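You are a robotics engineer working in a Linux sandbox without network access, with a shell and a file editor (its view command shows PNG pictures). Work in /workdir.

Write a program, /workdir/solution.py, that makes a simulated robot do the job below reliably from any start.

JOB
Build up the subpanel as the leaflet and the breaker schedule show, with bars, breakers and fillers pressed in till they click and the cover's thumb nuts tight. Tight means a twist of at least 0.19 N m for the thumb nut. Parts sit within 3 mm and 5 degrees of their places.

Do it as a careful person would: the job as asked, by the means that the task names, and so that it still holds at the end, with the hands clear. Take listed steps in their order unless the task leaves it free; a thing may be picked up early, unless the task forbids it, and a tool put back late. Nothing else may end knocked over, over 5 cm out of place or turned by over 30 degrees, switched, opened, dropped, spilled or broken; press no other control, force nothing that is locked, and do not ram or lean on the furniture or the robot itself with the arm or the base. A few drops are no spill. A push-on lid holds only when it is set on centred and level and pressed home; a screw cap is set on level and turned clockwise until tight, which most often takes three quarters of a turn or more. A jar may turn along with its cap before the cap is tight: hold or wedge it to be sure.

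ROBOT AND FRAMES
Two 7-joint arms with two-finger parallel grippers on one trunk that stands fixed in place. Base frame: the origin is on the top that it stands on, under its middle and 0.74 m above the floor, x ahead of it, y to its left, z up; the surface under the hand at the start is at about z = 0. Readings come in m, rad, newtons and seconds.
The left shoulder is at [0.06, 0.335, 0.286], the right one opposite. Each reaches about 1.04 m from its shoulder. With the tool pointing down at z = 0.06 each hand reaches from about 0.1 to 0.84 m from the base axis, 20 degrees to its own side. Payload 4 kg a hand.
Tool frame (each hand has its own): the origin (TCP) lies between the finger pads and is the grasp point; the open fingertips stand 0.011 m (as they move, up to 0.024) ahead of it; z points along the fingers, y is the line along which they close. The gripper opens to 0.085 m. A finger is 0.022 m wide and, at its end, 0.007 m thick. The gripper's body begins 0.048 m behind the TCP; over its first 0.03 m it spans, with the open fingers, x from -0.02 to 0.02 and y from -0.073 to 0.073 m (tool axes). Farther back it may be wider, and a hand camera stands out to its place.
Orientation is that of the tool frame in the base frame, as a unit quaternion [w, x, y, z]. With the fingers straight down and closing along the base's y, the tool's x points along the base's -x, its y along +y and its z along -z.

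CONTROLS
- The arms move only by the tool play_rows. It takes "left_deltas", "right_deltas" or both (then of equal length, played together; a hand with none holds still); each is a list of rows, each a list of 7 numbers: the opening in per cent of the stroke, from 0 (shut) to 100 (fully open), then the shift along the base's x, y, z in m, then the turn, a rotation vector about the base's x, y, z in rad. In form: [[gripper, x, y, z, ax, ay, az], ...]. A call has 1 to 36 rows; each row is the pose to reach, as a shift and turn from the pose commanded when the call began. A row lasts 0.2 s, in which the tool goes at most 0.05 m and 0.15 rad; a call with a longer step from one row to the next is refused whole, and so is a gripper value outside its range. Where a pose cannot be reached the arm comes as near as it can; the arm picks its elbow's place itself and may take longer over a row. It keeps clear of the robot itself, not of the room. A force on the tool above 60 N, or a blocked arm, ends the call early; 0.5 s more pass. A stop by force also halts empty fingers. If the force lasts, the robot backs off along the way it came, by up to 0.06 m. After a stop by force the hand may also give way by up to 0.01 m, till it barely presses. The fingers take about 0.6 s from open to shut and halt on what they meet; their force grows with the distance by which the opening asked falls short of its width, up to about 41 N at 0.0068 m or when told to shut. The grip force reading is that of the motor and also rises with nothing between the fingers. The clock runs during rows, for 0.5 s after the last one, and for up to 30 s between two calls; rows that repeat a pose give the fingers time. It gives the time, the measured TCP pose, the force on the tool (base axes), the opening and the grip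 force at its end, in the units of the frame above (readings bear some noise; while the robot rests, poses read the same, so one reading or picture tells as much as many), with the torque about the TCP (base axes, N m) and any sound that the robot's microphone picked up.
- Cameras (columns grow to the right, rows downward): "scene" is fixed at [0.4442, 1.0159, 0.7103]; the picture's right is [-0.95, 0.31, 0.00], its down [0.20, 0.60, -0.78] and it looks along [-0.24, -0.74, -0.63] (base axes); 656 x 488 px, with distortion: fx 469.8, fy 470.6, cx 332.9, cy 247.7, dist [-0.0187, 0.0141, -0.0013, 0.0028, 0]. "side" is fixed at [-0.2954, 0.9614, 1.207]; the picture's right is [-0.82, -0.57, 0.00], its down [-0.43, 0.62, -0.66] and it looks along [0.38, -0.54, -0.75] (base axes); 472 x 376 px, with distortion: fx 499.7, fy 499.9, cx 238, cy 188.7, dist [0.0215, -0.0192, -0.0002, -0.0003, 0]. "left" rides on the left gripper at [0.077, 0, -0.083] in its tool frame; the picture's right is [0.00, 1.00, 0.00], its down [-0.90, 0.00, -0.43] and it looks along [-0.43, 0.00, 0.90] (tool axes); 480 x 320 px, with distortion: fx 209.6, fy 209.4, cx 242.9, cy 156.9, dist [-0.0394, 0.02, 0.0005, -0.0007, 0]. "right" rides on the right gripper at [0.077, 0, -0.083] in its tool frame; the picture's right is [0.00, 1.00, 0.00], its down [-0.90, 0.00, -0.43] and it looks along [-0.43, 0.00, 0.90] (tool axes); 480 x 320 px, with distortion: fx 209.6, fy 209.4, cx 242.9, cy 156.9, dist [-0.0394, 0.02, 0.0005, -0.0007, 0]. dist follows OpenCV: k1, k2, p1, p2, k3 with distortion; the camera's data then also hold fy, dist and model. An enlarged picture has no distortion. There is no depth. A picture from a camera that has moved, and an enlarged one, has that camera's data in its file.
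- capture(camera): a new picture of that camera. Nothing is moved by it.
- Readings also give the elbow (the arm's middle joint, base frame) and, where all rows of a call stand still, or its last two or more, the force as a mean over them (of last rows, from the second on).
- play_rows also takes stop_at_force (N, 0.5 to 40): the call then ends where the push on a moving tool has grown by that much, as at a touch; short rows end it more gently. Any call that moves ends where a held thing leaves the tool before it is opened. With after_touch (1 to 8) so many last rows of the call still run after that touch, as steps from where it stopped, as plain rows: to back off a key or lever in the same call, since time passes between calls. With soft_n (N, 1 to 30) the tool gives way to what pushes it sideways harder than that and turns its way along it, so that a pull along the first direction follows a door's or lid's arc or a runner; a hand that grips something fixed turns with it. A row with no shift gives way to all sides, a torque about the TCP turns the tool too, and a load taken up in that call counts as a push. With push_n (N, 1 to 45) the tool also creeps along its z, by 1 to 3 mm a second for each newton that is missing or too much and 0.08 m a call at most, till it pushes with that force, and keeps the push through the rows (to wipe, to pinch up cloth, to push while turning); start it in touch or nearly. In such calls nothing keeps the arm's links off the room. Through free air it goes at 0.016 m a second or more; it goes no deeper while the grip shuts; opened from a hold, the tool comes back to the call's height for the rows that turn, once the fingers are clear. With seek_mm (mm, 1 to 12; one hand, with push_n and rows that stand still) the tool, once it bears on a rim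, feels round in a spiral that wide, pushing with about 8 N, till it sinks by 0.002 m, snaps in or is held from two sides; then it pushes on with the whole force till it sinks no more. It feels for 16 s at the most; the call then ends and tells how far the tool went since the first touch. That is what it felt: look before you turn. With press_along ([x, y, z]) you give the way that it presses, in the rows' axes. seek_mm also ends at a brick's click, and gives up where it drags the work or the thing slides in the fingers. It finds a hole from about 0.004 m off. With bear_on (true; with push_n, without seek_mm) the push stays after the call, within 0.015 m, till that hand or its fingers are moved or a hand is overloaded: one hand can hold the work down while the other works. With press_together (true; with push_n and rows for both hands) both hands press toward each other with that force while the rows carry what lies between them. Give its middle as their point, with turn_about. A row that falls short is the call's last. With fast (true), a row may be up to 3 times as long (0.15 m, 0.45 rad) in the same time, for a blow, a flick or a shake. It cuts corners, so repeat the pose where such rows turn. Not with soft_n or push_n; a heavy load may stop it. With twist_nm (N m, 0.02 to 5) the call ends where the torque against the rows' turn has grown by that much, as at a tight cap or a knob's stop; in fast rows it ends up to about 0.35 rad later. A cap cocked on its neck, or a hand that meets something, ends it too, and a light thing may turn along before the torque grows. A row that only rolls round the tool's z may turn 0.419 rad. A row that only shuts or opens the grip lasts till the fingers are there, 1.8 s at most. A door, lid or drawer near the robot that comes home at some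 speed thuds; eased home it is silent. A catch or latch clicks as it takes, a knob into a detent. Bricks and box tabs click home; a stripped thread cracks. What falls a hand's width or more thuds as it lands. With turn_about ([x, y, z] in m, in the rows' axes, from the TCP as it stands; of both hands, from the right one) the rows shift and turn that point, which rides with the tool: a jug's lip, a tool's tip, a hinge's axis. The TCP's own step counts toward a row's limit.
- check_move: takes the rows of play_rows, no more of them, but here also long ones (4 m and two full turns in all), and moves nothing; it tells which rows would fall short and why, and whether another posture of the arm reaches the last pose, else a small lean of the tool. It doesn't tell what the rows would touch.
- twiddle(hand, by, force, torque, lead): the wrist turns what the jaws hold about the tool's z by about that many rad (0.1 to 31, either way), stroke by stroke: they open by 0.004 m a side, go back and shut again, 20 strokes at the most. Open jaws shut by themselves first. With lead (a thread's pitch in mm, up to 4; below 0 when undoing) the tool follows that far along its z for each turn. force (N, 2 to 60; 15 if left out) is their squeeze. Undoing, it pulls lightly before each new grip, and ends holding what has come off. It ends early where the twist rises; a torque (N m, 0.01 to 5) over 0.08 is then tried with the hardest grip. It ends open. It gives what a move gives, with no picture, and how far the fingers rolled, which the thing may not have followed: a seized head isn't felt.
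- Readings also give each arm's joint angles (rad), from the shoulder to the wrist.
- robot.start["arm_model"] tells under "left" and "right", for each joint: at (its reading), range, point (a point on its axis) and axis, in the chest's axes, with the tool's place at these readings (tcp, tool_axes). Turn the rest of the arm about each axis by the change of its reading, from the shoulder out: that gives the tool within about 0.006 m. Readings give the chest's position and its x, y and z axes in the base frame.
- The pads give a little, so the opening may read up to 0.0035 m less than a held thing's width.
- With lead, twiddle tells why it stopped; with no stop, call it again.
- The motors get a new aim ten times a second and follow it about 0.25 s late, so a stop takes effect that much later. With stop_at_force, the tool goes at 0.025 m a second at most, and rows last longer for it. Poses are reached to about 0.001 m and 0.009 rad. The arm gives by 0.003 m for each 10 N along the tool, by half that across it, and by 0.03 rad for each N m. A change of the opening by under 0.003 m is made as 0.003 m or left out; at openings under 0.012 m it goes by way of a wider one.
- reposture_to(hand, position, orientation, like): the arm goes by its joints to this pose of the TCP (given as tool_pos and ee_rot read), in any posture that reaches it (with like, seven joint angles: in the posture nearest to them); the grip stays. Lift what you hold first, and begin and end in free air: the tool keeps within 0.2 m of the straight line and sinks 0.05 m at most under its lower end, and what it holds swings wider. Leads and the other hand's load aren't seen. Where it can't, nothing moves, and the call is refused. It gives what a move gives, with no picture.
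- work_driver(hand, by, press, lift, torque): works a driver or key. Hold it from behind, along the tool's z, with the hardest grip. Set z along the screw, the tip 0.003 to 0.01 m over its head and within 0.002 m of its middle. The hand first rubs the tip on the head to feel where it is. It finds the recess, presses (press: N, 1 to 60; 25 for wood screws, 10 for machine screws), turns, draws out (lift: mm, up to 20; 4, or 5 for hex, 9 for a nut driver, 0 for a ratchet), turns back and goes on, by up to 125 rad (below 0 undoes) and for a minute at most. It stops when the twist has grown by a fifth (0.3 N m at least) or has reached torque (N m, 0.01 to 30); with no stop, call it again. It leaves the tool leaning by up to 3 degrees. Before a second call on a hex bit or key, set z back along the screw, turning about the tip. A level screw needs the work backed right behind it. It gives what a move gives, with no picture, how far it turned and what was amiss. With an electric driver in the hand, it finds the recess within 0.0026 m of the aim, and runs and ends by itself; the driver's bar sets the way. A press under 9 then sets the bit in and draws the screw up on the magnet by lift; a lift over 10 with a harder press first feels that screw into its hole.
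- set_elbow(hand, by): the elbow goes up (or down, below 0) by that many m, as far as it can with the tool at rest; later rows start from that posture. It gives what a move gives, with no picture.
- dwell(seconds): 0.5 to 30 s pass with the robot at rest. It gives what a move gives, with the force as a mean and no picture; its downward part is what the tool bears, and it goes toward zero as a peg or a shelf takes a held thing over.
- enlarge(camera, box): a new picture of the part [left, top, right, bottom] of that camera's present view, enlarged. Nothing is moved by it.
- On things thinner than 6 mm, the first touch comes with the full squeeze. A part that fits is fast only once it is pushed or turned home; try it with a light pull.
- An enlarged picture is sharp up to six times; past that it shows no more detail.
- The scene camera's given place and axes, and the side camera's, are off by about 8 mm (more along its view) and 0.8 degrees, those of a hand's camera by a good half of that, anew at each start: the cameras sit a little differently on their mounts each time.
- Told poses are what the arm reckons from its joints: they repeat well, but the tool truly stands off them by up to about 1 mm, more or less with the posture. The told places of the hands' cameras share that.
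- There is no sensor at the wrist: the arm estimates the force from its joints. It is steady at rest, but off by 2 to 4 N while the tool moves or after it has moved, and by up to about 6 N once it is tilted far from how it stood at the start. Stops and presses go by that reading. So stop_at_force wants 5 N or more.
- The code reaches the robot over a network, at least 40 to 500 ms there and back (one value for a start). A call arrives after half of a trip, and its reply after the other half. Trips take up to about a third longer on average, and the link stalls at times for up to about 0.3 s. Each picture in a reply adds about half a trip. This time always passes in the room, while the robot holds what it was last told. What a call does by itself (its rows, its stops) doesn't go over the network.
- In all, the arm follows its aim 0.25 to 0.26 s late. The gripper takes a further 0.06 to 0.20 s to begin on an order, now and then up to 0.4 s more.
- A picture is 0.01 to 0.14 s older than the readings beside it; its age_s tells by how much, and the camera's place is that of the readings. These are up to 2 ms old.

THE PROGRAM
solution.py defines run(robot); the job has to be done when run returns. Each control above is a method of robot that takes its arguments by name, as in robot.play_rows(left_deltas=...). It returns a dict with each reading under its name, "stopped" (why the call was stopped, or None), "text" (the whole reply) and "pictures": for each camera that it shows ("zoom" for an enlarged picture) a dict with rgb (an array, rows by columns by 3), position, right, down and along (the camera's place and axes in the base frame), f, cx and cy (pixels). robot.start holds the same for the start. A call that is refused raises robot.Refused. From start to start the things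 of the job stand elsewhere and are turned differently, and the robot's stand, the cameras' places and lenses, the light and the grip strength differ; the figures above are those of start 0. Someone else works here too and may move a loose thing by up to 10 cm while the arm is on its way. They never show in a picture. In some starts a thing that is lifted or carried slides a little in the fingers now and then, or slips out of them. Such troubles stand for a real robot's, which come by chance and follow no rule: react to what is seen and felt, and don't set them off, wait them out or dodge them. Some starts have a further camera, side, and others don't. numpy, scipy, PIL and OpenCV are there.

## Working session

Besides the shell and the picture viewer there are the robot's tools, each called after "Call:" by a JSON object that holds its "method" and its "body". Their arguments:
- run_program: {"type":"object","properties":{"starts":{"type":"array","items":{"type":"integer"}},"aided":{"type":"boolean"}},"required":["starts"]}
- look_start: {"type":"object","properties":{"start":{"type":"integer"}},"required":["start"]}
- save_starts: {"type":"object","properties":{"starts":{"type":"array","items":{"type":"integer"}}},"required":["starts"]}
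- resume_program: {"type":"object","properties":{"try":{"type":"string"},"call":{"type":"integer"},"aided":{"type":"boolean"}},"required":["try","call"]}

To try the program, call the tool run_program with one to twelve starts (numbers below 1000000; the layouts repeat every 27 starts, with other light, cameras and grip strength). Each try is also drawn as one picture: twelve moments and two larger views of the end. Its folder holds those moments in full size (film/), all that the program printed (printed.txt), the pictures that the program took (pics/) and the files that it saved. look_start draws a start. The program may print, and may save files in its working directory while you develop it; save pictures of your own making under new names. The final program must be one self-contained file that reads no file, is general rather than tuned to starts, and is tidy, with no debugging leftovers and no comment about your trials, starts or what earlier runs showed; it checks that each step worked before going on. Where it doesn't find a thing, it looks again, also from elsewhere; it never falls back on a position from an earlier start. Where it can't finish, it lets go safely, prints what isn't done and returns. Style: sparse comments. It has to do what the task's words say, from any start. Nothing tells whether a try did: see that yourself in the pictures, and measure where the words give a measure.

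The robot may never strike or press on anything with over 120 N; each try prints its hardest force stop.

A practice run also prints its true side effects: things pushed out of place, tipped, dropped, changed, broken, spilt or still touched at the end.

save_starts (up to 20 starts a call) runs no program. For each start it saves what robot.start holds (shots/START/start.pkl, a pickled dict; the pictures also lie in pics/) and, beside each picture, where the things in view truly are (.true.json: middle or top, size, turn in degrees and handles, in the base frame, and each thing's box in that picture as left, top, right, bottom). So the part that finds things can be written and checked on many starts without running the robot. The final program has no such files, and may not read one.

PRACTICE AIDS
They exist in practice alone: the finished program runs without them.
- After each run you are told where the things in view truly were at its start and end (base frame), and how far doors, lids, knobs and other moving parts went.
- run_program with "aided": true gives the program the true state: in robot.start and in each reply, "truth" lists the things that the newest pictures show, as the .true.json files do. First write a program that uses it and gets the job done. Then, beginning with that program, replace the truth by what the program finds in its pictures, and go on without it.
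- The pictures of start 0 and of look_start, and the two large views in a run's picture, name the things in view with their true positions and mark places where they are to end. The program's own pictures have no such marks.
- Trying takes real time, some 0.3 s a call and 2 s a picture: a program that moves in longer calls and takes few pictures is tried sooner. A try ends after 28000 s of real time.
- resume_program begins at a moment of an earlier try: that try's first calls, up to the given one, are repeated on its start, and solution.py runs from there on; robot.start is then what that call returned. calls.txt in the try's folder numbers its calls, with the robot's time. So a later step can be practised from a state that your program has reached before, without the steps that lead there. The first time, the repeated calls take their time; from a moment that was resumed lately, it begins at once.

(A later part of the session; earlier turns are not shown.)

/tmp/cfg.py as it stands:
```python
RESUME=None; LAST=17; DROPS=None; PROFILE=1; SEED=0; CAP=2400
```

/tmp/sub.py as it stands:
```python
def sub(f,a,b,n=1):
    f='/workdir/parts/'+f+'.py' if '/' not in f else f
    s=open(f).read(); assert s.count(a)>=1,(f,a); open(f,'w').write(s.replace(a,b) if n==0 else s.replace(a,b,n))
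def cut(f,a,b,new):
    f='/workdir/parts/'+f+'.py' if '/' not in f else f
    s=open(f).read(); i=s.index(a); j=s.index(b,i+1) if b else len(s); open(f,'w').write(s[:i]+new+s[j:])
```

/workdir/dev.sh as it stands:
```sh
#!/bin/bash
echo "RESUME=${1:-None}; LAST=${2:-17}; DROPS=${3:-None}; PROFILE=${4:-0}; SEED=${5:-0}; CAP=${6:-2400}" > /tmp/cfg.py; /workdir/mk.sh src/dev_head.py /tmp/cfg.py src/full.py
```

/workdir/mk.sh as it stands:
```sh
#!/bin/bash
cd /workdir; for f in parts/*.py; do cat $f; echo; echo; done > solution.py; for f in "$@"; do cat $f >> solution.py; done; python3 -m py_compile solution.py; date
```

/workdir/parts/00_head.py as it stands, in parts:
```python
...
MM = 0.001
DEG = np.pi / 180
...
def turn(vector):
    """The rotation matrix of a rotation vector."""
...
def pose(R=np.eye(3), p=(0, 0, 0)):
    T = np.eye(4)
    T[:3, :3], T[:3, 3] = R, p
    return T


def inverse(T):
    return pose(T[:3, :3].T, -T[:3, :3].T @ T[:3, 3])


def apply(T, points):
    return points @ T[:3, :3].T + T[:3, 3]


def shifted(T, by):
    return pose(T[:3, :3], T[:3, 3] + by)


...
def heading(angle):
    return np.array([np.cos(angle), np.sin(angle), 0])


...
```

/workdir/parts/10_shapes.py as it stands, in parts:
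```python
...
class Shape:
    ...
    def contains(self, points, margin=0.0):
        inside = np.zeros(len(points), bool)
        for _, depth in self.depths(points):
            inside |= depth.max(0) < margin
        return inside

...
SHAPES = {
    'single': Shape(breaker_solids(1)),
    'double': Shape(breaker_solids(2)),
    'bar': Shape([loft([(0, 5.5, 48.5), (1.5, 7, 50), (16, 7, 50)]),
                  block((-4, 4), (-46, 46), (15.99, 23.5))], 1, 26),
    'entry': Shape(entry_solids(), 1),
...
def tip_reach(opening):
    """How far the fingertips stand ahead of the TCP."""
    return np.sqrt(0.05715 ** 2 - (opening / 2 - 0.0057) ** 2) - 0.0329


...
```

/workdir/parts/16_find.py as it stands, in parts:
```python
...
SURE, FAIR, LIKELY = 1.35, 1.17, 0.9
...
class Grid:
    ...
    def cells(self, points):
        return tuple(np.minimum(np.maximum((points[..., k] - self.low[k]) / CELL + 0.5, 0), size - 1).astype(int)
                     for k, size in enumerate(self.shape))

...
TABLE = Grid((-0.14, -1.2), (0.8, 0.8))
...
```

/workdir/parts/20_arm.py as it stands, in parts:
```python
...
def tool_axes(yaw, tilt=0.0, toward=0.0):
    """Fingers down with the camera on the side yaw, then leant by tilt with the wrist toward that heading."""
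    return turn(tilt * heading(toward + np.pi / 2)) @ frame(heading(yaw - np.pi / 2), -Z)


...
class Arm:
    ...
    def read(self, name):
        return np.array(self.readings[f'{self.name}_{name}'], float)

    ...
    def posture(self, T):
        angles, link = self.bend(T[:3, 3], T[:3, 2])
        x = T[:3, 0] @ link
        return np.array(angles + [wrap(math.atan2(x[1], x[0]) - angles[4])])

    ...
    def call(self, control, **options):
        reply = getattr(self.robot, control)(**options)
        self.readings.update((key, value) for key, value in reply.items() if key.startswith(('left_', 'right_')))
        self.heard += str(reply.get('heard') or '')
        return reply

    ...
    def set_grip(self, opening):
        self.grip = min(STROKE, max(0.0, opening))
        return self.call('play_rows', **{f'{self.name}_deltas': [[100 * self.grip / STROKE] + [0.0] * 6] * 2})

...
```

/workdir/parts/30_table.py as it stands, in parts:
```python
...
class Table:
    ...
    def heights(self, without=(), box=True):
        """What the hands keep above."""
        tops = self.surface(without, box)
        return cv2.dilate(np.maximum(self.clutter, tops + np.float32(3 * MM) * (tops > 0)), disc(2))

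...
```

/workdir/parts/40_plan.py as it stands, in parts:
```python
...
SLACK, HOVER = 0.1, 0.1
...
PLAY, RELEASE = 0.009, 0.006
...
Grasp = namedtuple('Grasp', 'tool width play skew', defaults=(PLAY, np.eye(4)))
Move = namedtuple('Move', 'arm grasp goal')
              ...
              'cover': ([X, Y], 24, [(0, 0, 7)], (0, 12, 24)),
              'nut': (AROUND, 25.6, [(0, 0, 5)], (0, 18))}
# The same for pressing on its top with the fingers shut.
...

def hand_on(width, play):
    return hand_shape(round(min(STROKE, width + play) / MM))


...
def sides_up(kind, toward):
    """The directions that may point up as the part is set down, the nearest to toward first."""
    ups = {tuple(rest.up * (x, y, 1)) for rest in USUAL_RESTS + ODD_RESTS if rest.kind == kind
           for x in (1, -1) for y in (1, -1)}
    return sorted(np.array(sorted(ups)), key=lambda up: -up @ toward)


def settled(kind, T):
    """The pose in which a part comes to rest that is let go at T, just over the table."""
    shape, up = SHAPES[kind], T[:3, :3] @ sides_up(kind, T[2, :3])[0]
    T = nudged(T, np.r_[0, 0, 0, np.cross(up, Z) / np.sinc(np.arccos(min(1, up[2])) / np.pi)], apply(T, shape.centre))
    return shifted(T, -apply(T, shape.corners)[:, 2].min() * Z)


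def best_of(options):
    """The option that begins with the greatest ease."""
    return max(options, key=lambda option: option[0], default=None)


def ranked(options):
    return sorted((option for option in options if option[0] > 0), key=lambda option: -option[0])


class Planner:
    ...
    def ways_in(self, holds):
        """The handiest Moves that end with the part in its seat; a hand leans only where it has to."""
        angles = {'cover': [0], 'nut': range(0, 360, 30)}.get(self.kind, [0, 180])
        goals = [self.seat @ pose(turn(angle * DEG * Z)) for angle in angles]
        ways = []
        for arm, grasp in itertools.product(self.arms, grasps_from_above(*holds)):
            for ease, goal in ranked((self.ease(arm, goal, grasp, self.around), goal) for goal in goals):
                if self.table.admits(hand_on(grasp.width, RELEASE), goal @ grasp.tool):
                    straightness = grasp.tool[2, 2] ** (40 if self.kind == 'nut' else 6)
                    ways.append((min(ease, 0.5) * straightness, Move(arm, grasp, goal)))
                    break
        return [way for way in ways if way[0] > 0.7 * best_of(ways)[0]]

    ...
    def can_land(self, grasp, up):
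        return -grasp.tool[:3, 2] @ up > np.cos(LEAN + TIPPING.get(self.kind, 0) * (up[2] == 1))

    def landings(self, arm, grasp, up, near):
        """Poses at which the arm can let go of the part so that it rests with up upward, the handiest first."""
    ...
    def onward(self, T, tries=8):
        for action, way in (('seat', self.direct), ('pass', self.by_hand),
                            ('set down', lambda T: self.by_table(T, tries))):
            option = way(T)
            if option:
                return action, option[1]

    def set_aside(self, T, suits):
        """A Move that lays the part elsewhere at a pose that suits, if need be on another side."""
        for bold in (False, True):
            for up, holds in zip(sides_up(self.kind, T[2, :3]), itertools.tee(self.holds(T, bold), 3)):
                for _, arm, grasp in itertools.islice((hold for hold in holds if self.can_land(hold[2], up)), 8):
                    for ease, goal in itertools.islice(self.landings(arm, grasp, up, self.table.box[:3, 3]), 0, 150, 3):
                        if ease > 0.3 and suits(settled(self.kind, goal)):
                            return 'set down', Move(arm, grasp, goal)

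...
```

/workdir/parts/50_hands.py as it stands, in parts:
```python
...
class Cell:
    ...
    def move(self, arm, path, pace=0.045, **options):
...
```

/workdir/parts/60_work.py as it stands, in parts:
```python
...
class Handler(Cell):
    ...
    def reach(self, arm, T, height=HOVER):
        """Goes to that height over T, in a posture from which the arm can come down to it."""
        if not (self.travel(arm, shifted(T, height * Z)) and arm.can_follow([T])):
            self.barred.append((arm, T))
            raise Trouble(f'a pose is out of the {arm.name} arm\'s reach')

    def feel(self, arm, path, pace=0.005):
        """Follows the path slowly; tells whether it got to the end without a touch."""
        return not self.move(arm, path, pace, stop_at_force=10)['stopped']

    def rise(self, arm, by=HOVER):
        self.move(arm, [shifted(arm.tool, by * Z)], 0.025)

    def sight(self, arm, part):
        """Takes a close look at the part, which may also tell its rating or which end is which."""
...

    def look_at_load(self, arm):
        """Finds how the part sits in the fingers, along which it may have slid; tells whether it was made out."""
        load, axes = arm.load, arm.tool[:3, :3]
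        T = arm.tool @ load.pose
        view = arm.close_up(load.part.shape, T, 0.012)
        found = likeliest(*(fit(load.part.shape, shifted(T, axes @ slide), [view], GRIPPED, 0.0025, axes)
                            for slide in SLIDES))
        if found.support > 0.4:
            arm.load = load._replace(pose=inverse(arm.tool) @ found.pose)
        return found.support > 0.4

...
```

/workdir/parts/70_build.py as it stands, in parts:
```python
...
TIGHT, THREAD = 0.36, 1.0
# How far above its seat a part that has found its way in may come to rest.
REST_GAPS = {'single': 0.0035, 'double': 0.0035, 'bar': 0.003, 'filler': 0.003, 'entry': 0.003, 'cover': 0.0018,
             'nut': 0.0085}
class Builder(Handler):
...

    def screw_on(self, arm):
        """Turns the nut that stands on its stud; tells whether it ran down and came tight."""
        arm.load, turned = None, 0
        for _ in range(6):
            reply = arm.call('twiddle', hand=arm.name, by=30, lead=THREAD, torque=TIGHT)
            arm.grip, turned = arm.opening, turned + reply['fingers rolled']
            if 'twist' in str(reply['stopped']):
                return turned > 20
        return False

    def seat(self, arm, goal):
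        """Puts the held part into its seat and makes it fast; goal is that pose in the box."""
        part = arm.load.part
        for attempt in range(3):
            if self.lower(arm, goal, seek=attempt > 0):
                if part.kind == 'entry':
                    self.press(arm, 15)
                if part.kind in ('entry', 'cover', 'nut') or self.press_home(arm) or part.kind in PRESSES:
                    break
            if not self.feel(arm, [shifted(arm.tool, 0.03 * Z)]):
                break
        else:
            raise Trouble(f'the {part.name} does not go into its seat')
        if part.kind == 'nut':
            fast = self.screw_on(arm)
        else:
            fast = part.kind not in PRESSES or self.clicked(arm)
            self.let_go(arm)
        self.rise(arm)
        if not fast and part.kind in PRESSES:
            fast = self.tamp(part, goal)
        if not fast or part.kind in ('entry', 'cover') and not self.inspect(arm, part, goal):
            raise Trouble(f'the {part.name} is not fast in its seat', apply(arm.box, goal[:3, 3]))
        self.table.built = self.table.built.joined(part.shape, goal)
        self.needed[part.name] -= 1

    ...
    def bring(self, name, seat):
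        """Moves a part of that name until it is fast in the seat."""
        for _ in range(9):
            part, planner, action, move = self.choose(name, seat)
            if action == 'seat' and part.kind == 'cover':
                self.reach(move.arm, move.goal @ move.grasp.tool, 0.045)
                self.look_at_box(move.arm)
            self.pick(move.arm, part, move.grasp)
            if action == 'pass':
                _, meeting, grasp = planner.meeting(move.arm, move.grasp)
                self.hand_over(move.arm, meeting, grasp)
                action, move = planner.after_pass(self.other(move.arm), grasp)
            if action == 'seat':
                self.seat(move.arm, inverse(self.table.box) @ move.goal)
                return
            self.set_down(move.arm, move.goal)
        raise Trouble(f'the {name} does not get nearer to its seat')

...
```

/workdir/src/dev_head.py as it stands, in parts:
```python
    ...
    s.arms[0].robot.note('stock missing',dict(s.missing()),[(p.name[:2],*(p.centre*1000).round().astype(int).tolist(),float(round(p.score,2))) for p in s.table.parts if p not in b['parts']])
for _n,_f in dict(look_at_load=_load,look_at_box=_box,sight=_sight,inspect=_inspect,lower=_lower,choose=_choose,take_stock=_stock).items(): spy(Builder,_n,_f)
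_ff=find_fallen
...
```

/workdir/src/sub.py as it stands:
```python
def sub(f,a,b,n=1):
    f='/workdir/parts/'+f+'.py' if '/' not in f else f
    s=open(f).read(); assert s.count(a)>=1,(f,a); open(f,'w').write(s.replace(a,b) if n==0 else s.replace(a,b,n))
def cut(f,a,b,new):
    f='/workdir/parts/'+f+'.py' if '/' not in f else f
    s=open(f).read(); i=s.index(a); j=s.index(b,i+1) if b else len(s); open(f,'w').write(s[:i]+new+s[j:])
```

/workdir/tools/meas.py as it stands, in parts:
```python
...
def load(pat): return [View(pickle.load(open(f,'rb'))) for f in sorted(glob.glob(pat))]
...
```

View /workdir/v/a.png

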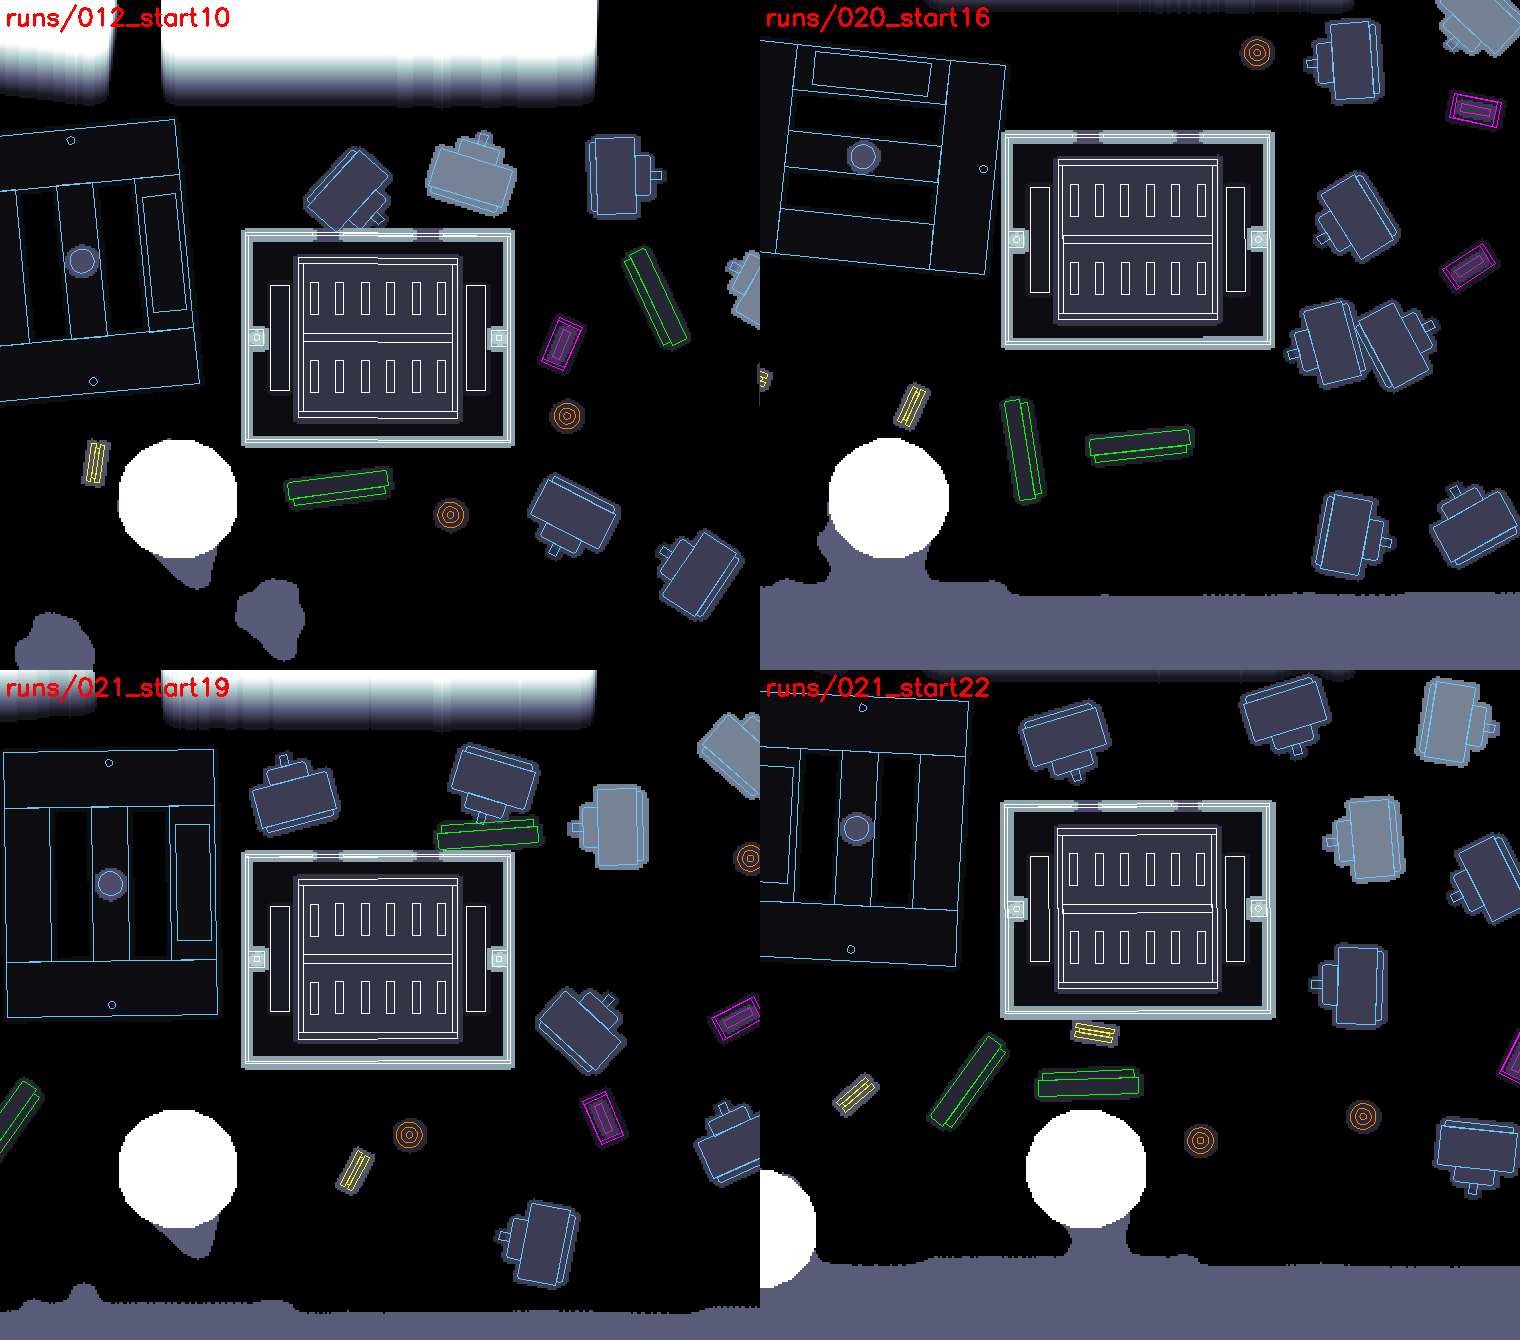

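```bash
cd /workdir; cat > /tmp/e.py <<'E'
exec(open('/workdir/src/sub.py').read())
cut('40_plan',"    def set_aside(self, T, suits):",None,'''    def set_aside(self, T, suits, bold=False):
        """A Move that lays the part elsewhere at a pose that suits, if need be on another side."""
        for up, holds in zip(sides_up(self.kind, T[2, :3]), itertools.tee(self.holds(T, bold), 3)):
            for _, arm, grasp in itertools.islice((hold for hold in holds if self.can_land(hold[2], up)), 8):
                for ease, goal in itertools.islice(self.landings(arm, grasp, up, self.table.box[:3, 3]), 0, 150, 3):
                    if ease > 0.3 and suits(settled(self.kind, goal)):
                        return 'set down', Move(arm, grasp, goal)

    def drag_out(self, T):
        """A Move that draws the part along the table, under the shut fingertips, to where it can be held."""
        points = apply(T, SHAPES[self.kind].points)
        touches = ranked((self.ease(arm, T, grasp) * (0.5 - (T @ grasp.tool)[2, 2]), arm, grasp)
                         for arm, grasp in itertools.product(self.arms, touches_on_top(self.kind, T)))[:12]
        for distance, angle in itertools.product((0.03, 0.06, 0.09, 0.12), range(0, 360, 15)):
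            shifts = np.linspace(0, distance * heading(angle * DEG), 7)
            snags = [(self.heights[TABLE.cells(points + shift)] > points[:, 2] + MM).sum() for shift in shifts]
            if touches and max(snags) == snags[0] and not snags[-1]:
                ease, arm, grasp = best_of((min(self.ease(arm, shifted(T, shift), grasp) for shift in shifts[2::2])
                                            * ease, arm, grasp) for ease, arm, grasp in touches)
                if ease and next(self.holds(shifted(T, shifts[-1])), [0])[0] > 0.5:
                    return 'drag', Move(arm, grasp, shifted(T, shifts[-1]))

    def next_move(self, T):
        """What to do with the part at T, and the Move; None where there is no way."""
        def suits(goal):
            return self.onward(goal, 2)

        if self.seatings:
            return self.onward(T) or self.set_aside(T, suits) or self.drag_out(T) or self.set_aside(T, suits, True)
''')
sub('40_plan','''def hand_on(width, play):''','''def touches_on_top(kind, T):
    """Ways to rest the shut fingertips, or an edge of them, on top of a part that lies on the table."""
    shape = SHAPES[kind]
    corners = apply(T, shape.corners)
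    spots = apply(T, shape.centre + np.outer((0, 0.6, -0.6), Y) * shape.corners[:, 1].max())
    spots[:, 2] = corners[:, 2].max() - MM
    if corners[:, 2].min() < MM and spots[0, 2] < 0.06:
        for spot, yaw, (tilt, side) in itertools.product(
                spots[shape.contains(apply(inverse(T), spots))], np.arange(0, 360, 30) * DEG,
                [(0, 0), *itertools.product((15 * DEG, 30 * DEG), np.arange(0, 360, 90) * DEG)]):
            R = tool_axes(yaw, tilt, yaw + side)
            edge = np.array([0.011 * np.cos(side), -0.007 * np.sin(side), 0]) * (tilt > 0)
            yield Grasp(inverse(T) @ pose(R, spot - R @ (edge + tip_reach(0) * Z)), 0, 0)


def hand_on(width, play):''')
sub('40_plan','''        goals = [self.seat @ pose(turn(angle * DEG * Z)) for angle in angles]
''','''        goals = [self.seat @ pose(turn(angle * DEG * Z)) for angle in angles]
''')
sub('40_plan','''            for ease, goal in ranked((self.ease(arm, goal, grasp, self.around), goal) for goal in goals):
''','''            wound = (goal for goal in goals if self.kind != 'nut' or arm.posture(goal @ grasp.tool)[6] < -1.9)
            for ease, goal in ranked((self.ease(arm, goal, grasp, self.around), goal) for goal in wound):
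''')
sub('40_plan',"[(0, 0, 5)], (0, 18))}","[(0, 0, 5)], (0, 6, 10, 14))}")
sub('40_plan',"grasp.tool[2, 2] ** (40 if","grasp.tool[2, 2] ** (200 if")
sub('60_work','''    def look_at_load(self, arm):''','''    def drag(self, arm, part, grasp, goal):
        arm.grip, shift = 0, goal[:3, 3] - part.pose[:3, 3]
        self.reach(arm, part.pose @ grasp.tool)
        self.sight(arm, part)
        tool = part.pose @ grasp.tool
        self.barred.append((arm, tool))
        self.move(arm, [shifted(tool, HOVER * Z), shifted(tool, 0.07 * Z)], 0.02)
        if self.feel(arm, [shifted(tool, 0.004 * Z)]):
            self.feel(arm, [tool], 0.002)
            self.move(arm, [shifted(arm.tool, shift)], 0.004, push_n=10, press_along=[0, 0, -1])
            part.pose, part.score, part.fallen = shifted(part.pose, shift), SURE, False
        self.rise(arm)

    def look_at_load(self, arm):''')
sub('70_build','''            if action == 'seat' and part.kind == 'cover':''','''            if action == 'drag':
                self.drag(move.arm, part, move.grasp, move.goal)
                continue
            if action == 'seat' and part.kind == 'cover':''')
cut('70_build',"    def screw_on(self, arm):","    def seat(",'''    def screw_on(self, arm):
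        """Turns the nut that stands on its stud; tells whether it ran down and came tight."""
        width, wound, arm.load, turned = arm.load.width, arm.tool[:3, :3], None, 0
        for _ in range(6):
            reply = arm.call('twiddle', hand=arm.name, by=30, lead=THREAD, torque=TIGHT)
            turned += reply['fingers rolled']
            arm.set_grip(width + PLAY)
            if 'twist' in str(reply['stopped']):
                return turned > 20
            tool = pose(wound, arm.tool[:3, 3])
            self.rise(arm, 0.045)
            self.reach(arm, tool, 0.045)
            self.feel(arm, [tool])
        return False

''')
sub('70_build',"'bar': 0.003, 'filler': 0.003,","'bar': 0.0042, 'filler': 0.0048,")
E
python3 /tmp/e.py; ./mk.sh; OMP_NUM_THREADS=1 timeout 570 python3 src/t4.py runs/012_start10 runs/020_start16 runs/021_start19 runs/021_start22 runs/019_start6 runs/026_start46
```

```text
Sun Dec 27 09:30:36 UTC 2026
10 [ 22. -53.] 12s ca:LdRs ca:Rs ne:RgRpdRs10 gr:RpdRs10 60:RdRdRs 15:RdRdRs 20:R45dRdRs 10:R60dRdRs 20:RdRdRs12 30:RdRs12 15:R60dRdRs 20:RdRs co:Rs fi:Rs fi:Rs12 th:Rs14 th:Rs
16 [ 32. -58.] 12s ca:RdRs ca:Rs12 ne:RgRdRpdRs10 gr:RpdRs10 60:RdRs 15:RdRdRs 20:RdRdRs 10:RdRdRs 20:RdRdRs 30:RdRdRs 15:R60dRdRs 20:RdRs co:Rs fi:Rs fi:Rs12 th:Rs th:RdRs
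19 [ 27. -53.] 10s ca:RdRs ca:Rs ne:Lps gr:*RdRgRpdRs10 60:RdRs 15:RdRs 20:RdRdRs 10:RdRs 20:RdRs12 30:RdRdRs 15:R0gRdRdRs 20:R60dRdRs co:Rs fi:Rs fi:Rs12 th:RdRs th:Rs
22 [ 32. -38.] 6s ca:LdRs ca:Rs ne:Lps gr:LgRpdRs10 60:RdRs 15:RdRs 20:RdRdRdRs 10:RdRs 20:RdRs12 30:RdRs12 15:RdRdRs12 20:RdRs co:Rs fi:Rs fi:Rs12 th:RdLs th:Rs
6 [ 32. -48.] 5s ca:LgLdRs12 ca:LdRs12 ne:Lps gr:RpdRs10 60:RdRdRs 15:R45dRdRs 20:RdRs 10:RdRs 20:RdRs 30:R60dR40dRs 15:R40dRs 20:RdRdRs co:Rs fi:Rs fi:Rs12 th:Rs th:Rs
46 [ 27. -53.] 5s ca:RdRs ca:Rs ne:Lps gr:*RdRgRpdRs10 60:RdRs 15:RdRs 20:RdRdRs 10:RdRs 20:RdRs12 30:RdRdRs 15:R0gRdRdRs 20:R60dRdRs co:Rs fi:Rs fi:Rs12 th:RdRs th:Rs
```

```bash
cd /workdir; sed -i 's/inspect=_inspect,/inspect=_inspect,/' src/full.py; ./dev.sh None 4 None 0
```

```text
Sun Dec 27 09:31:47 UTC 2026
```

Call:
{"method": "run_program", "body": {"starts": [49,73,70,33], "aided": true}}

```text
start 49: the program ran to its end; ended at 1951 s after 741 calls; force stops 0; side effects: none; picture: runs/027_start49/film.png
truly, at the start (base frame, m): cable entry middle [0.133, -0.098, 0.017], turned -48.0 degrees; cable entry middle [0.196, -0.337, 0.017], turned 81.0 degrees; subpanel cover middle [0.4, -0.1, 0.016], turned 177.0 degrees; double breaker middle [0.505, -0.702, 0.025], turned 81.0 degrees; single breaker middle [0.469, -0.871, 0.012], turned 177.0 degrees; single breaker middle [0.508, -0.53, 0.012], turned 17.0 degrees; single breaker middle [0.071, -0.719, 0.012], turned -6.0 degrees; single breaker middle [0.243, -0.589, 0.012], turned -91.0 degrees; double breaker middle [0.389, -0.604, 0.025], turned -85.0 degrees; single breaker middle [0.345, -0.726, 0.012], turned -64.0 degrees; single breaker middle [0.482, -0.31, 0.012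], turned 16.0 degrees; neutral bar middle [0.145, -0.211, 0.007], turned -126.0 degrees; ground bar middle [0.145, -0.331, 0.007], turned 2.0 degrees; filler plate middle [0.171, -0.765, 0.012], turned -116.0 degrees; thumb nut middle [0.088, -0.443, 0.008], turned -48.0 degrees; filler plate middle [0.363, -0.843, 0.012], turned -115.0 degrees
truly, at the end (base frame, m): cable entry middle [0.424, -0.33, 0.044], turned 90.0 degrees; cable entry middle [0.495, -0.107, 0.01], turned -155.0 degrees; subpanel cover middle [0.4, -0.1, 0.016], turned 177.0 degrees; double breaker middle [0.505, -0.702, 0.025], turned 81.0 degrees; single breaker middle [0.469, -0.871, 0.012], turned 177.0 degrees; single breaker middle [0.508, -0.53, 0.012], turned 17.0 degrees; single breaker middle [0.071, -0.719, 0.012], turned -6.0 degrees; single breaker middle [0.243, -0.589, 0.012], turned -91.0 degrees; double breaker middle [0.389, -0.604, 0.025], turned -85.0 degrees; single breaker middle [0.345, -0.726, 0.012], turned -64.0 degrees; single breaker middle [0.482, -0.31, 0.012], turned 16.0 degrees; neutral bar middle [0.145, -0.211, 0.007], turned -126.0 degrees; ground bar middle [0.145, -0.331, 0.007], turned 2.0 degrees; filler plate middle [0.171, -0.765, 0.012], turned -116.0 degrees; thumb nut middle [0.088, -0.443, 0.008], turned -48.0 degrees; filler plate middle [0.363, -0.843, 0.012], turned -115.0 degrees
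Trouble with the cable entry: the cable entry slipped out of the fingers
Trouble with the cable entry: the cable entry is not where it was
Trouble with the cable entry: no cable entry is seen
Trouble with the cable entry: the cable entry is not where it was
Trouble with the cable entry: the cable entry is not where it was
Trouble with the cable entry: no cable entry is seen
Trouble with the cable entry: no cable entry is seen
Trouble with the cable entry: no cable entry is seen
Trouble with the cable entry: the cable entry is not where it was
Trouble with the cable entry: the cable entry is not where it was
Not done: cable entry, neutral bar, ground bar

start 73: the program ran to its end; ended at 622 s after 283 calls; force stops 0; side effects: none; picture: runs/027_start73/film.png
truly, at the start (base frame, m): cable entry middle [0.246, -0.08, 0.017], turned -106.0 degrees; cable entry middle [0.058, -0.507, 0.017], turned 152.0 degrees; subpanel cover middle [0.345, -0.262, 0.016], turned -179.0 degrees; double breaker middle [0.402, -0.76, 0.025], turned -89.0 degrees; single breaker middle [0.44, -0.642, 0.012], turned -16.0 degrees; single breaker middle [-0.014, -0.686, 0.012], turned -101.0 degrees; single breaker middle [0.092, -0.888, 0.012], turned -156.0 degrees; single breaker middle [0.206, -0.74, 0.012], turned 137.0 degrees; double breaker middle [0.482, -0.903, 0.025], turned 139.0 degrees; single breaker middle [0.206, -1.038, 0.012], turned 96.0 degrees; single breaker middle [0.439, -0.444, 0.012], turned -165.0 degrees; neutral bar middle [0.101, -0.156, 0.007], turned -122.0 degrees; ground bar middle [0.393, -0.641, 0.007], turned 7.0 degrees; filler plate middle [0.11, -0.756, 0.012], turned -67.0 degrees; thumb nut middle [0.094,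 -0.561, 0.008], turned -65.0 degrees; filler plate middle [0.21, -0.89, 0.012], turned 29.0 degrees
truly, at the end (base frame, m): cable entry middle [0.374, -0.58, 0.044], turned 90.0 degrees; cable entry middle [0.373, -0.48, 0.044], turned -90.0 degrees; subpanel cover middle [0.345, -0.262, 0.016], turned -179.0 degrees; double breaker middle [0.402, -0.76, 0.025], turned -89.0 degrees; single breaker middle [0.099, -0.648, 0.012], turned 60.0 degrees; single breaker middle [-0.014, -0.686, 0.012], turned -101.0 degrees; single breaker middle [0.092, -0.888, 0.012], turned -156.0 degrees; single breaker middle [0.206, -0.74, 0.012], turned 137.0 degrees; double breaker middle [0.482, -0.903, 0.025], turned 139.0 degrees; single breaker middle [0.206, -1.038, 0.012], turned 96.0 degrees; single breaker middle [0.439, -0.444, 0.012], turned -165.0 degrees; neutral bar middle [0.27, -0.432, 0.015], turned 90.0 degrees; ground bar middle [0.27, -0.628, 0.015], turned -90.0 degrees; filler plate middle [0.11, -0.756, 0.012], turned -67.0 degrees; thumb nut middle [0.094, -0.561, 0.008], turned -65.0 degrees; filler plate middle [0.21, -0.89, 0.012], turned 29.0 degrees
Trouble with the ground bar: the fingers missed the ground bar
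The subpanel is built up.

start 70: the program ran to its end; ended at 1128 s after 448 calls; force stops 0; side effects: none; picture: runs/027_start70/film.png
truly, at the start (base frame, m): cable entry middle [0.185, -0.189, 0.017], turned -108.0 degrees; cable entry middle [0.153, -0.354, 0.017], turned -25.0 degrees; subpanel cover middle [0.403, -0.305, 0.016], turned 84.0 degrees; double breaker middle [0.539, -0.916, 0.025], turned -43.0 degrees; single breaker middle [0.498, -0.784, 0.012], turned -86.0 degrees; single breaker middle [0.041, -0.913, 0.012], turned -151.0 degrees; single breaker middle [0.022, -0.799, 0.012], turned 79.0 degrees; single breaker middle [0.219, -0.844, 0.012], turned 119.0 degrees; double breaker middle [0.421, -1.011, 0.025], turned 74.0 degrees; single breaker middle [0.337, -0.792, 0.012], turned -58.0 degrees; single breaker middle [0.213, -0.765, 0.012], turned -74.0 degrees; neutral bar middle [0.11, -0.466, 0.007], turned -81.0 degrees; ground bar middle [0.114, -0.582, 0.007], turned -174.0 degrees; filler plate middle [0.293, -0.911, 0.012], turned 34.0 degrees; thumb nut middle [0.241, -1.024, 0.008], turned 40.0 degrees; filler plate middle [0.449, -0.918, 0.012], turned 168.0 degrees
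truly, at the end (base frame, m): cable entry middle [0.424, -0.63, 0.044], turned 90.0 degrees; cable entry middle [0.423, -0.53, 0.044], turned 90.0 degrees; subpanel cover middle [0.403, -0.305, 0.016], turned 84.0 degrees; double breaker middle [0.539, -0.916, 0.025], turned -43.0 degrees; single breaker middle [0.498, -0.784, 0.012], turned -86.0 degrees; single breaker middle [0.041, -0.913, 0.012], turned -151.0 degrees; single breaker middle [0.022, -0.799, 0.012], turned 79.0 degrees; single breaker middle [0.219, -0.844, 0.012], turned 119.0 degrees; double breaker middle [0.421, -1.011, 0.025], turned 74.0 degrees; single breaker middle [0.337, -0.792, 0.012], turned -58.0 degrees; single breaker middle [0.213, -0.765, 0.012], turned -74.0 degrees; neutral bar middle [0.32, -0.482, 0.016], turned 90.0 degrees; ground bar middle [0.114, -0.582, 0.007], turned -174.0 degrees; filler plate middle [0.293, -0.911, 0.012], turned 34.0 degrees; thumb nut middle [0.241, -1.024, 0.008], turned 40.0 degrees; filler plate middle [0.449, -0.918, 0.012], turned 168.0 degrees
Trouble with the neutral bar: the neutral bar slipped out of the fingers
Trouble with the neutral bar: the neutral bar slipped out of the fingers
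Trouble with the neutral bar: there is no way to take the neutral bar
Trouble with the neutral bar: there is no way to take the neutral bar
Trouble with the neutral bar: there is no way to take the neutral bar
solution.py:1090: RuntimeWarning: divide by zero encountered in divide
  x, y = points[:, 0] / points[:, 2], points[:, 1] / points[:, 2]
Trouble with the neutral bar: no neutral bar is seen
Trouble with the neutral bar: there is no way to take the neutral bar
Trouble with the neutral bar: there is no way to take the neutral bar
Not done: neutral bar, ground bar

start 33: the program ran to its end; ended at 3329 s after 1229 calls; force stops 0; side effects: none; picture: runs/027_start33/film.png
truly, at the start (base frame, m): cable entry middle [0.111, -0.122, 0.017], turned 167.0 degrees; cable entry middle [0.185, -0.337, 0.017], turned 55.0 degrees; subpanel cover middle [0.377, -0.218, 0.016], turned 179.0 degrees; double breaker middle [0.499, -0.482, 0.025], turned -152.0 degrees; single breaker middle [0.51, -0.938, 0.012], turned 0.0 degrees; single breaker middle [0.313, -0.77, 0.012], turned -124.0 degrees; single breaker middle [0.106, -0.691, 0.012], turned 162.0 degrees; single breaker middle [0.198, -0.594, 0.036], turned -5.0 degrees; double breaker middle [0.363, -0.969, 0.025], turned 165.0 degrees; single breaker middle [0.266, -0.969, 0.012], turned 176.0 degrees; single breaker middle [0.592, -0.796, 0.012], turned 178.0 degrees; neutral bar middle [0.088, -0.213, 0.007], turned 134.0 degrees; ground bar middle [0.276, -0.708, 0.007], turned 110.0 degrees; filler plate middle [0.139, -0.909, 0.012], turned 63.0 degrees; thumb nut middle [0.134, -0.586, 0.008], turned -137.0 degrees; filler plate middle [0.233, -0.854, 0.012], turned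 -97.0 degrees
truly, at the end (base frame, m): cable entry middle [0.423, -0.43, 0.044], turned -90.0 degrees; cable entry middle [0.423, -0.53, 0.044], turned -90.0 degrees; subpanel cover middle [0.377, -0.218, 0.016], turned 179.0 degrees; double breaker middle [0.499, -0.482, 0.025], turned -152.0 degrees; single breaker middle [0.51, -0.938, 0.012], turned 0.0 degrees; single breaker middle [0.313, -0.77, 0.012], turned -124.0 degrees; single breaker middle [0.106, -0.691, 0.012], turned 162.0 degrees; single breaker middle [0.198, -0.594, 0.036], turned -5.0 degrees; double breaker middle [0.363, -0.969, 0.025], turned 165.0 degrees; single breaker middle [0.266, -0.969, 0.012], turned 176.0 degrees; single breaker middle [0.592, -0.796, 0.012], turned 178.0 degrees; neutral bar middle [0.32, -0.382, 0.015], turned 90.0 degrees; ground bar middle [0.32, -0.578, 0.015], turned -90.0 degrees; filler plate middle [0.139, -0.909, 0.012], turned 63.0 degrees; thumb nut middle [0.134, -0.586, 0.008], turned -137.0 degrees; filler plate middle [0.233, -0.854, 0.012], turned -97.0 degrees
Trouble with the cable entry: the 15 A breaker is not where it was
Trouble with the cable entry: there is no way to take the cable entry
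solution.py:1090: RuntimeWarning: divide by zero encountered in divide
  x, y = points[:, 0] / points[:, 2], points[:, 1] / points[:, 2]
Trouble with the cable entry: no cable entry is seen
Trouble with the cable entry: the cable entry is not where it was
Trouble with the cable entry: the cable entry is not where it was
Trouble with the cable entry: no cable entry is seen
Trouble with the cable entry: the cable entry is not where it was
Trouble with the neutral bar: the neutral bar is not where it was
Trouble with the neutral bar: there is no way to take the neutral bar
Trouble with the neutral bar: there is no way to take the neutral bar
Trouble with the neutral bar: the neutral bar is not where it was
Trouble with the neutral bar: there is no way to take the neutral bar
Trouble with the neutral bar: there is no way to take the neutral bar
The subpanel is built up.
```

```bash
cd /workdir; cat > g.sh <<'E'
#!/bin/bash
grep -E "choose|PRINT|stock|sight |fallen|STEP|RESULT|inspect |lower F" /workdir/runs/$1/trace.txt | grep -v " enla " | sed -n "${2:-1,60}p" | sed 's/  */ /g; s/array(//; s/Trouble with the [^:]*://' | cut -c1-${3:-170}
E
chmod +x g.sh; ./g.sh 027_start33 1,90
```

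```text
 STEP 0 cable entry
 stock missing {} [('ca', 68, -236, 7, 0.98)]
 choose ('cable entry', [ 0.11, -0.12, 0.02]), 'set down', 'left')
 sight cable entry [-0.9 -0.7 0.1 -0. 0. -0.8] score 1.79 true-est [1.4 0.1 0.1] z0.017 tilt 0 yaw 167.0
 choose ('cable entry', [ 0.17, -0.12, 0.02]), 'seat', 'right')
 sight cable entry [ 0.3 -0.4 -0.3 -0. 0.1 0.3] score 1.63 true-est [-0.4 -0.6 0.5] z0.017 tilt 0 yaw 0.0
 inspect True cable entry [-0.6 0.9 0.1 0.1 0.1 -0.1] support 0.55 | seat true-est [-1.2 -0.5 1.5] z0.044 tilt 0 yaw -90.0
 STEP 1 cable entry
 choose ('15 A breaker', [ 0.1 , -0.2 , 0.04]), 'set down', 'left')
 sight 15 A breaker [0. 0. 0. 0. 0. 0.] the 15 A breaker is not where it was true-est [ 101. -391. 0.7] z0.036 tilt 0 yaw -5.0
 PRINT  the 15 A breaker is not where it was
 stock missing {'15 A breaker': 1} []
 stock missing {'15 A breaker': 1} []
 choose there is no way to take the cable entry
 PRINT  there is no way to take the cable entry
 stock missing {'cable entry': 1, '15 A breaker': 1} []
 stock missing {'cable entry': 1, '15 A breaker': 1} []
 fallen cable entry 11s not found
 fallen 15 A breaker 11s not found
 fallen cable entry 11s not found
 fallen 15 A breaker 6s not found
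 fallen cable entry 9s not found
 fallen 15 A breaker 8s not found
 stock missing {'cable entry': 1, '15 A breaker': 1} []
 fallen cable entry 7s not found
 fallen 15 A breaker 10s not found
 choose no cable entry is seen
 PRINT  no cable entry is seen
 stock missing {'15 A breaker': 1} [('ca', 318, 121, 19, 0.93)]
 choose ('cable entry', [0.32, 0.12, 0.02]), 'set down', 'left')
 sight cable entry [0. 0. 0. 0. 0. 0.] the cable entry is not where it was true-est [-133.2 -457.7 -2. ] z0.017 tilt 0 yaw 55.0
 PRINT  the cable entry is not where it was
 stock missing {'cable entry': 1, '15 A breaker': 1} []
 stock missing {'cable entry': 1, '15 A breaker': 1} []
 fallen cable entry 12s not found
 fallen 15 A breaker 11s not found
 fallen cable entry 12s not found
 fallen 15 A breaker 12s not found
 fallen cable entry 11s not found
 fallen 15 A breaker 10s not found
 stock missing {'15 A breaker': 1} [('ca', 215, -491, 17, 1.12)]
 choose ('cable entry', [ 0.21, -0.49, 0.02]), 'set down', 'right')
 sight cable entry [0. 0. 0. 0. 0. 0.] the cable entry is not where it was true-est [-29.9 153.9 0.3] z0.017 tilt 0 yaw 55.0
 PRINT  the cable entry is not where it was
 stock missing {'cable entry': 1, '15 A breaker': 1} []
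 stock missing {'cable entry': 1, '15 A breaker': 1} []
 fallen cable entry 11s not found
 fallen 15 A breaker 10s not found
 fallen cable entry 12s not found
 fallen 15 A breaker 10s not found
 fallen cable entry 7s not found
 fallen 15 A breaker 10s not found
 stock missing {'cable entry': 1, '15 A breaker': 1} []
 fallen cable entry 11s not found
 fallen 15 A breaker 10s not found
 fallen cable entry 11s not found
 fallen 15 A breaker 10s not found
 choose no cable entry is seen
 PRINT  no cable entry is seen
 stock missing {} [('15', 267, -968, 12, 1.19), ('ca', 403, 198, 19, 0.91)]
 choose ('cable entry', [0.4 , 0.2 , 0.02]), 'drag', 'left')
 sight cable entry [0. 0. 0. 0. 0. 0.] the cable entry is not where it was true-est [-218.3 -535.2 -2. ] z0.017 tilt 0 yaw 55.0
 PRINT  the cable entry is not where it was
 stock missing {'cable entry': 1} []
 stock missing {'cable entry': 1} []
 fallen cable entry 11s not found
 fallen cable entry 10s not found
 stock missing {} [('ca', 185, -338, 17, 1.37)]
 choose ('cable entry', [ 0.18, -0.34, 0.02]), 'set down', 'left')
 sight cable entry [-1. 0.9 0.4 -0. -0. -0.2] score 1.94 true-est [ 0.6 -0.3 0.1] z0.017 tilt 0 yaw 55.0
 choose ('cable entry', [ 0.17, -0.12, 0.02]), 'seat', 'right')
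 sight cable entry [ 1.2 -0.8 -0.3 0. 0.1 0.6] score 1.61 true-est [-1.2 -0.2 0.5] z0.017 tilt 0 yaw 0.0
 lower False gap 29.2
 inspect True cable entry [-0.1 0.1 0.3 0.2 0.1 0.1] support 0.71 | seat true-est [-1. -0.7 1.3] z0.044 tilt 0 yaw -90.0
 STEP 2 neutral bar
 choose ('neutral bar', [ 0.57, -0.18, 0.01]), 'drag', 'right')
 sight neutral bar [0. 0. 0. 0. 0. 0.] the neutral bar is not where it was true-est [-484.4 -32.1 0. ] z0.007 tilt 90 yaw 134.0
 PRINT  the neutral bar is not where it was
 stock missing {'neutral bar': 1} []
 stock missing {'neutral bar': 1} []
 fallen neutral bar 10s not found
 fallen neutral bar 10s not found
 fallen neutral bar 10s [-295.88 248.21 9.44] up [-0.02 0.01 -1. ] support 0.49 true-est [-479.6 -30.8 -1.4] z0.007 tilt 90 yaw 134.0
 choose there is no way to take the neutral bar
 PRINT  there is no way to take the neutral bar
 stock missing {'neutral bar': 1} []
 stock missing {'neutral bar': 1} []
 fallen neutral bar 10s not found
 fallen neutral bar 10s not found
 fallen neutral bar 9s [-387.35 255.22 51.41] up [-0.13 -0.91 -0.39] support 0.48 true-est [-486.2 -122.3 -43.3] z0.007 tilt 90 yaw 134.0
```

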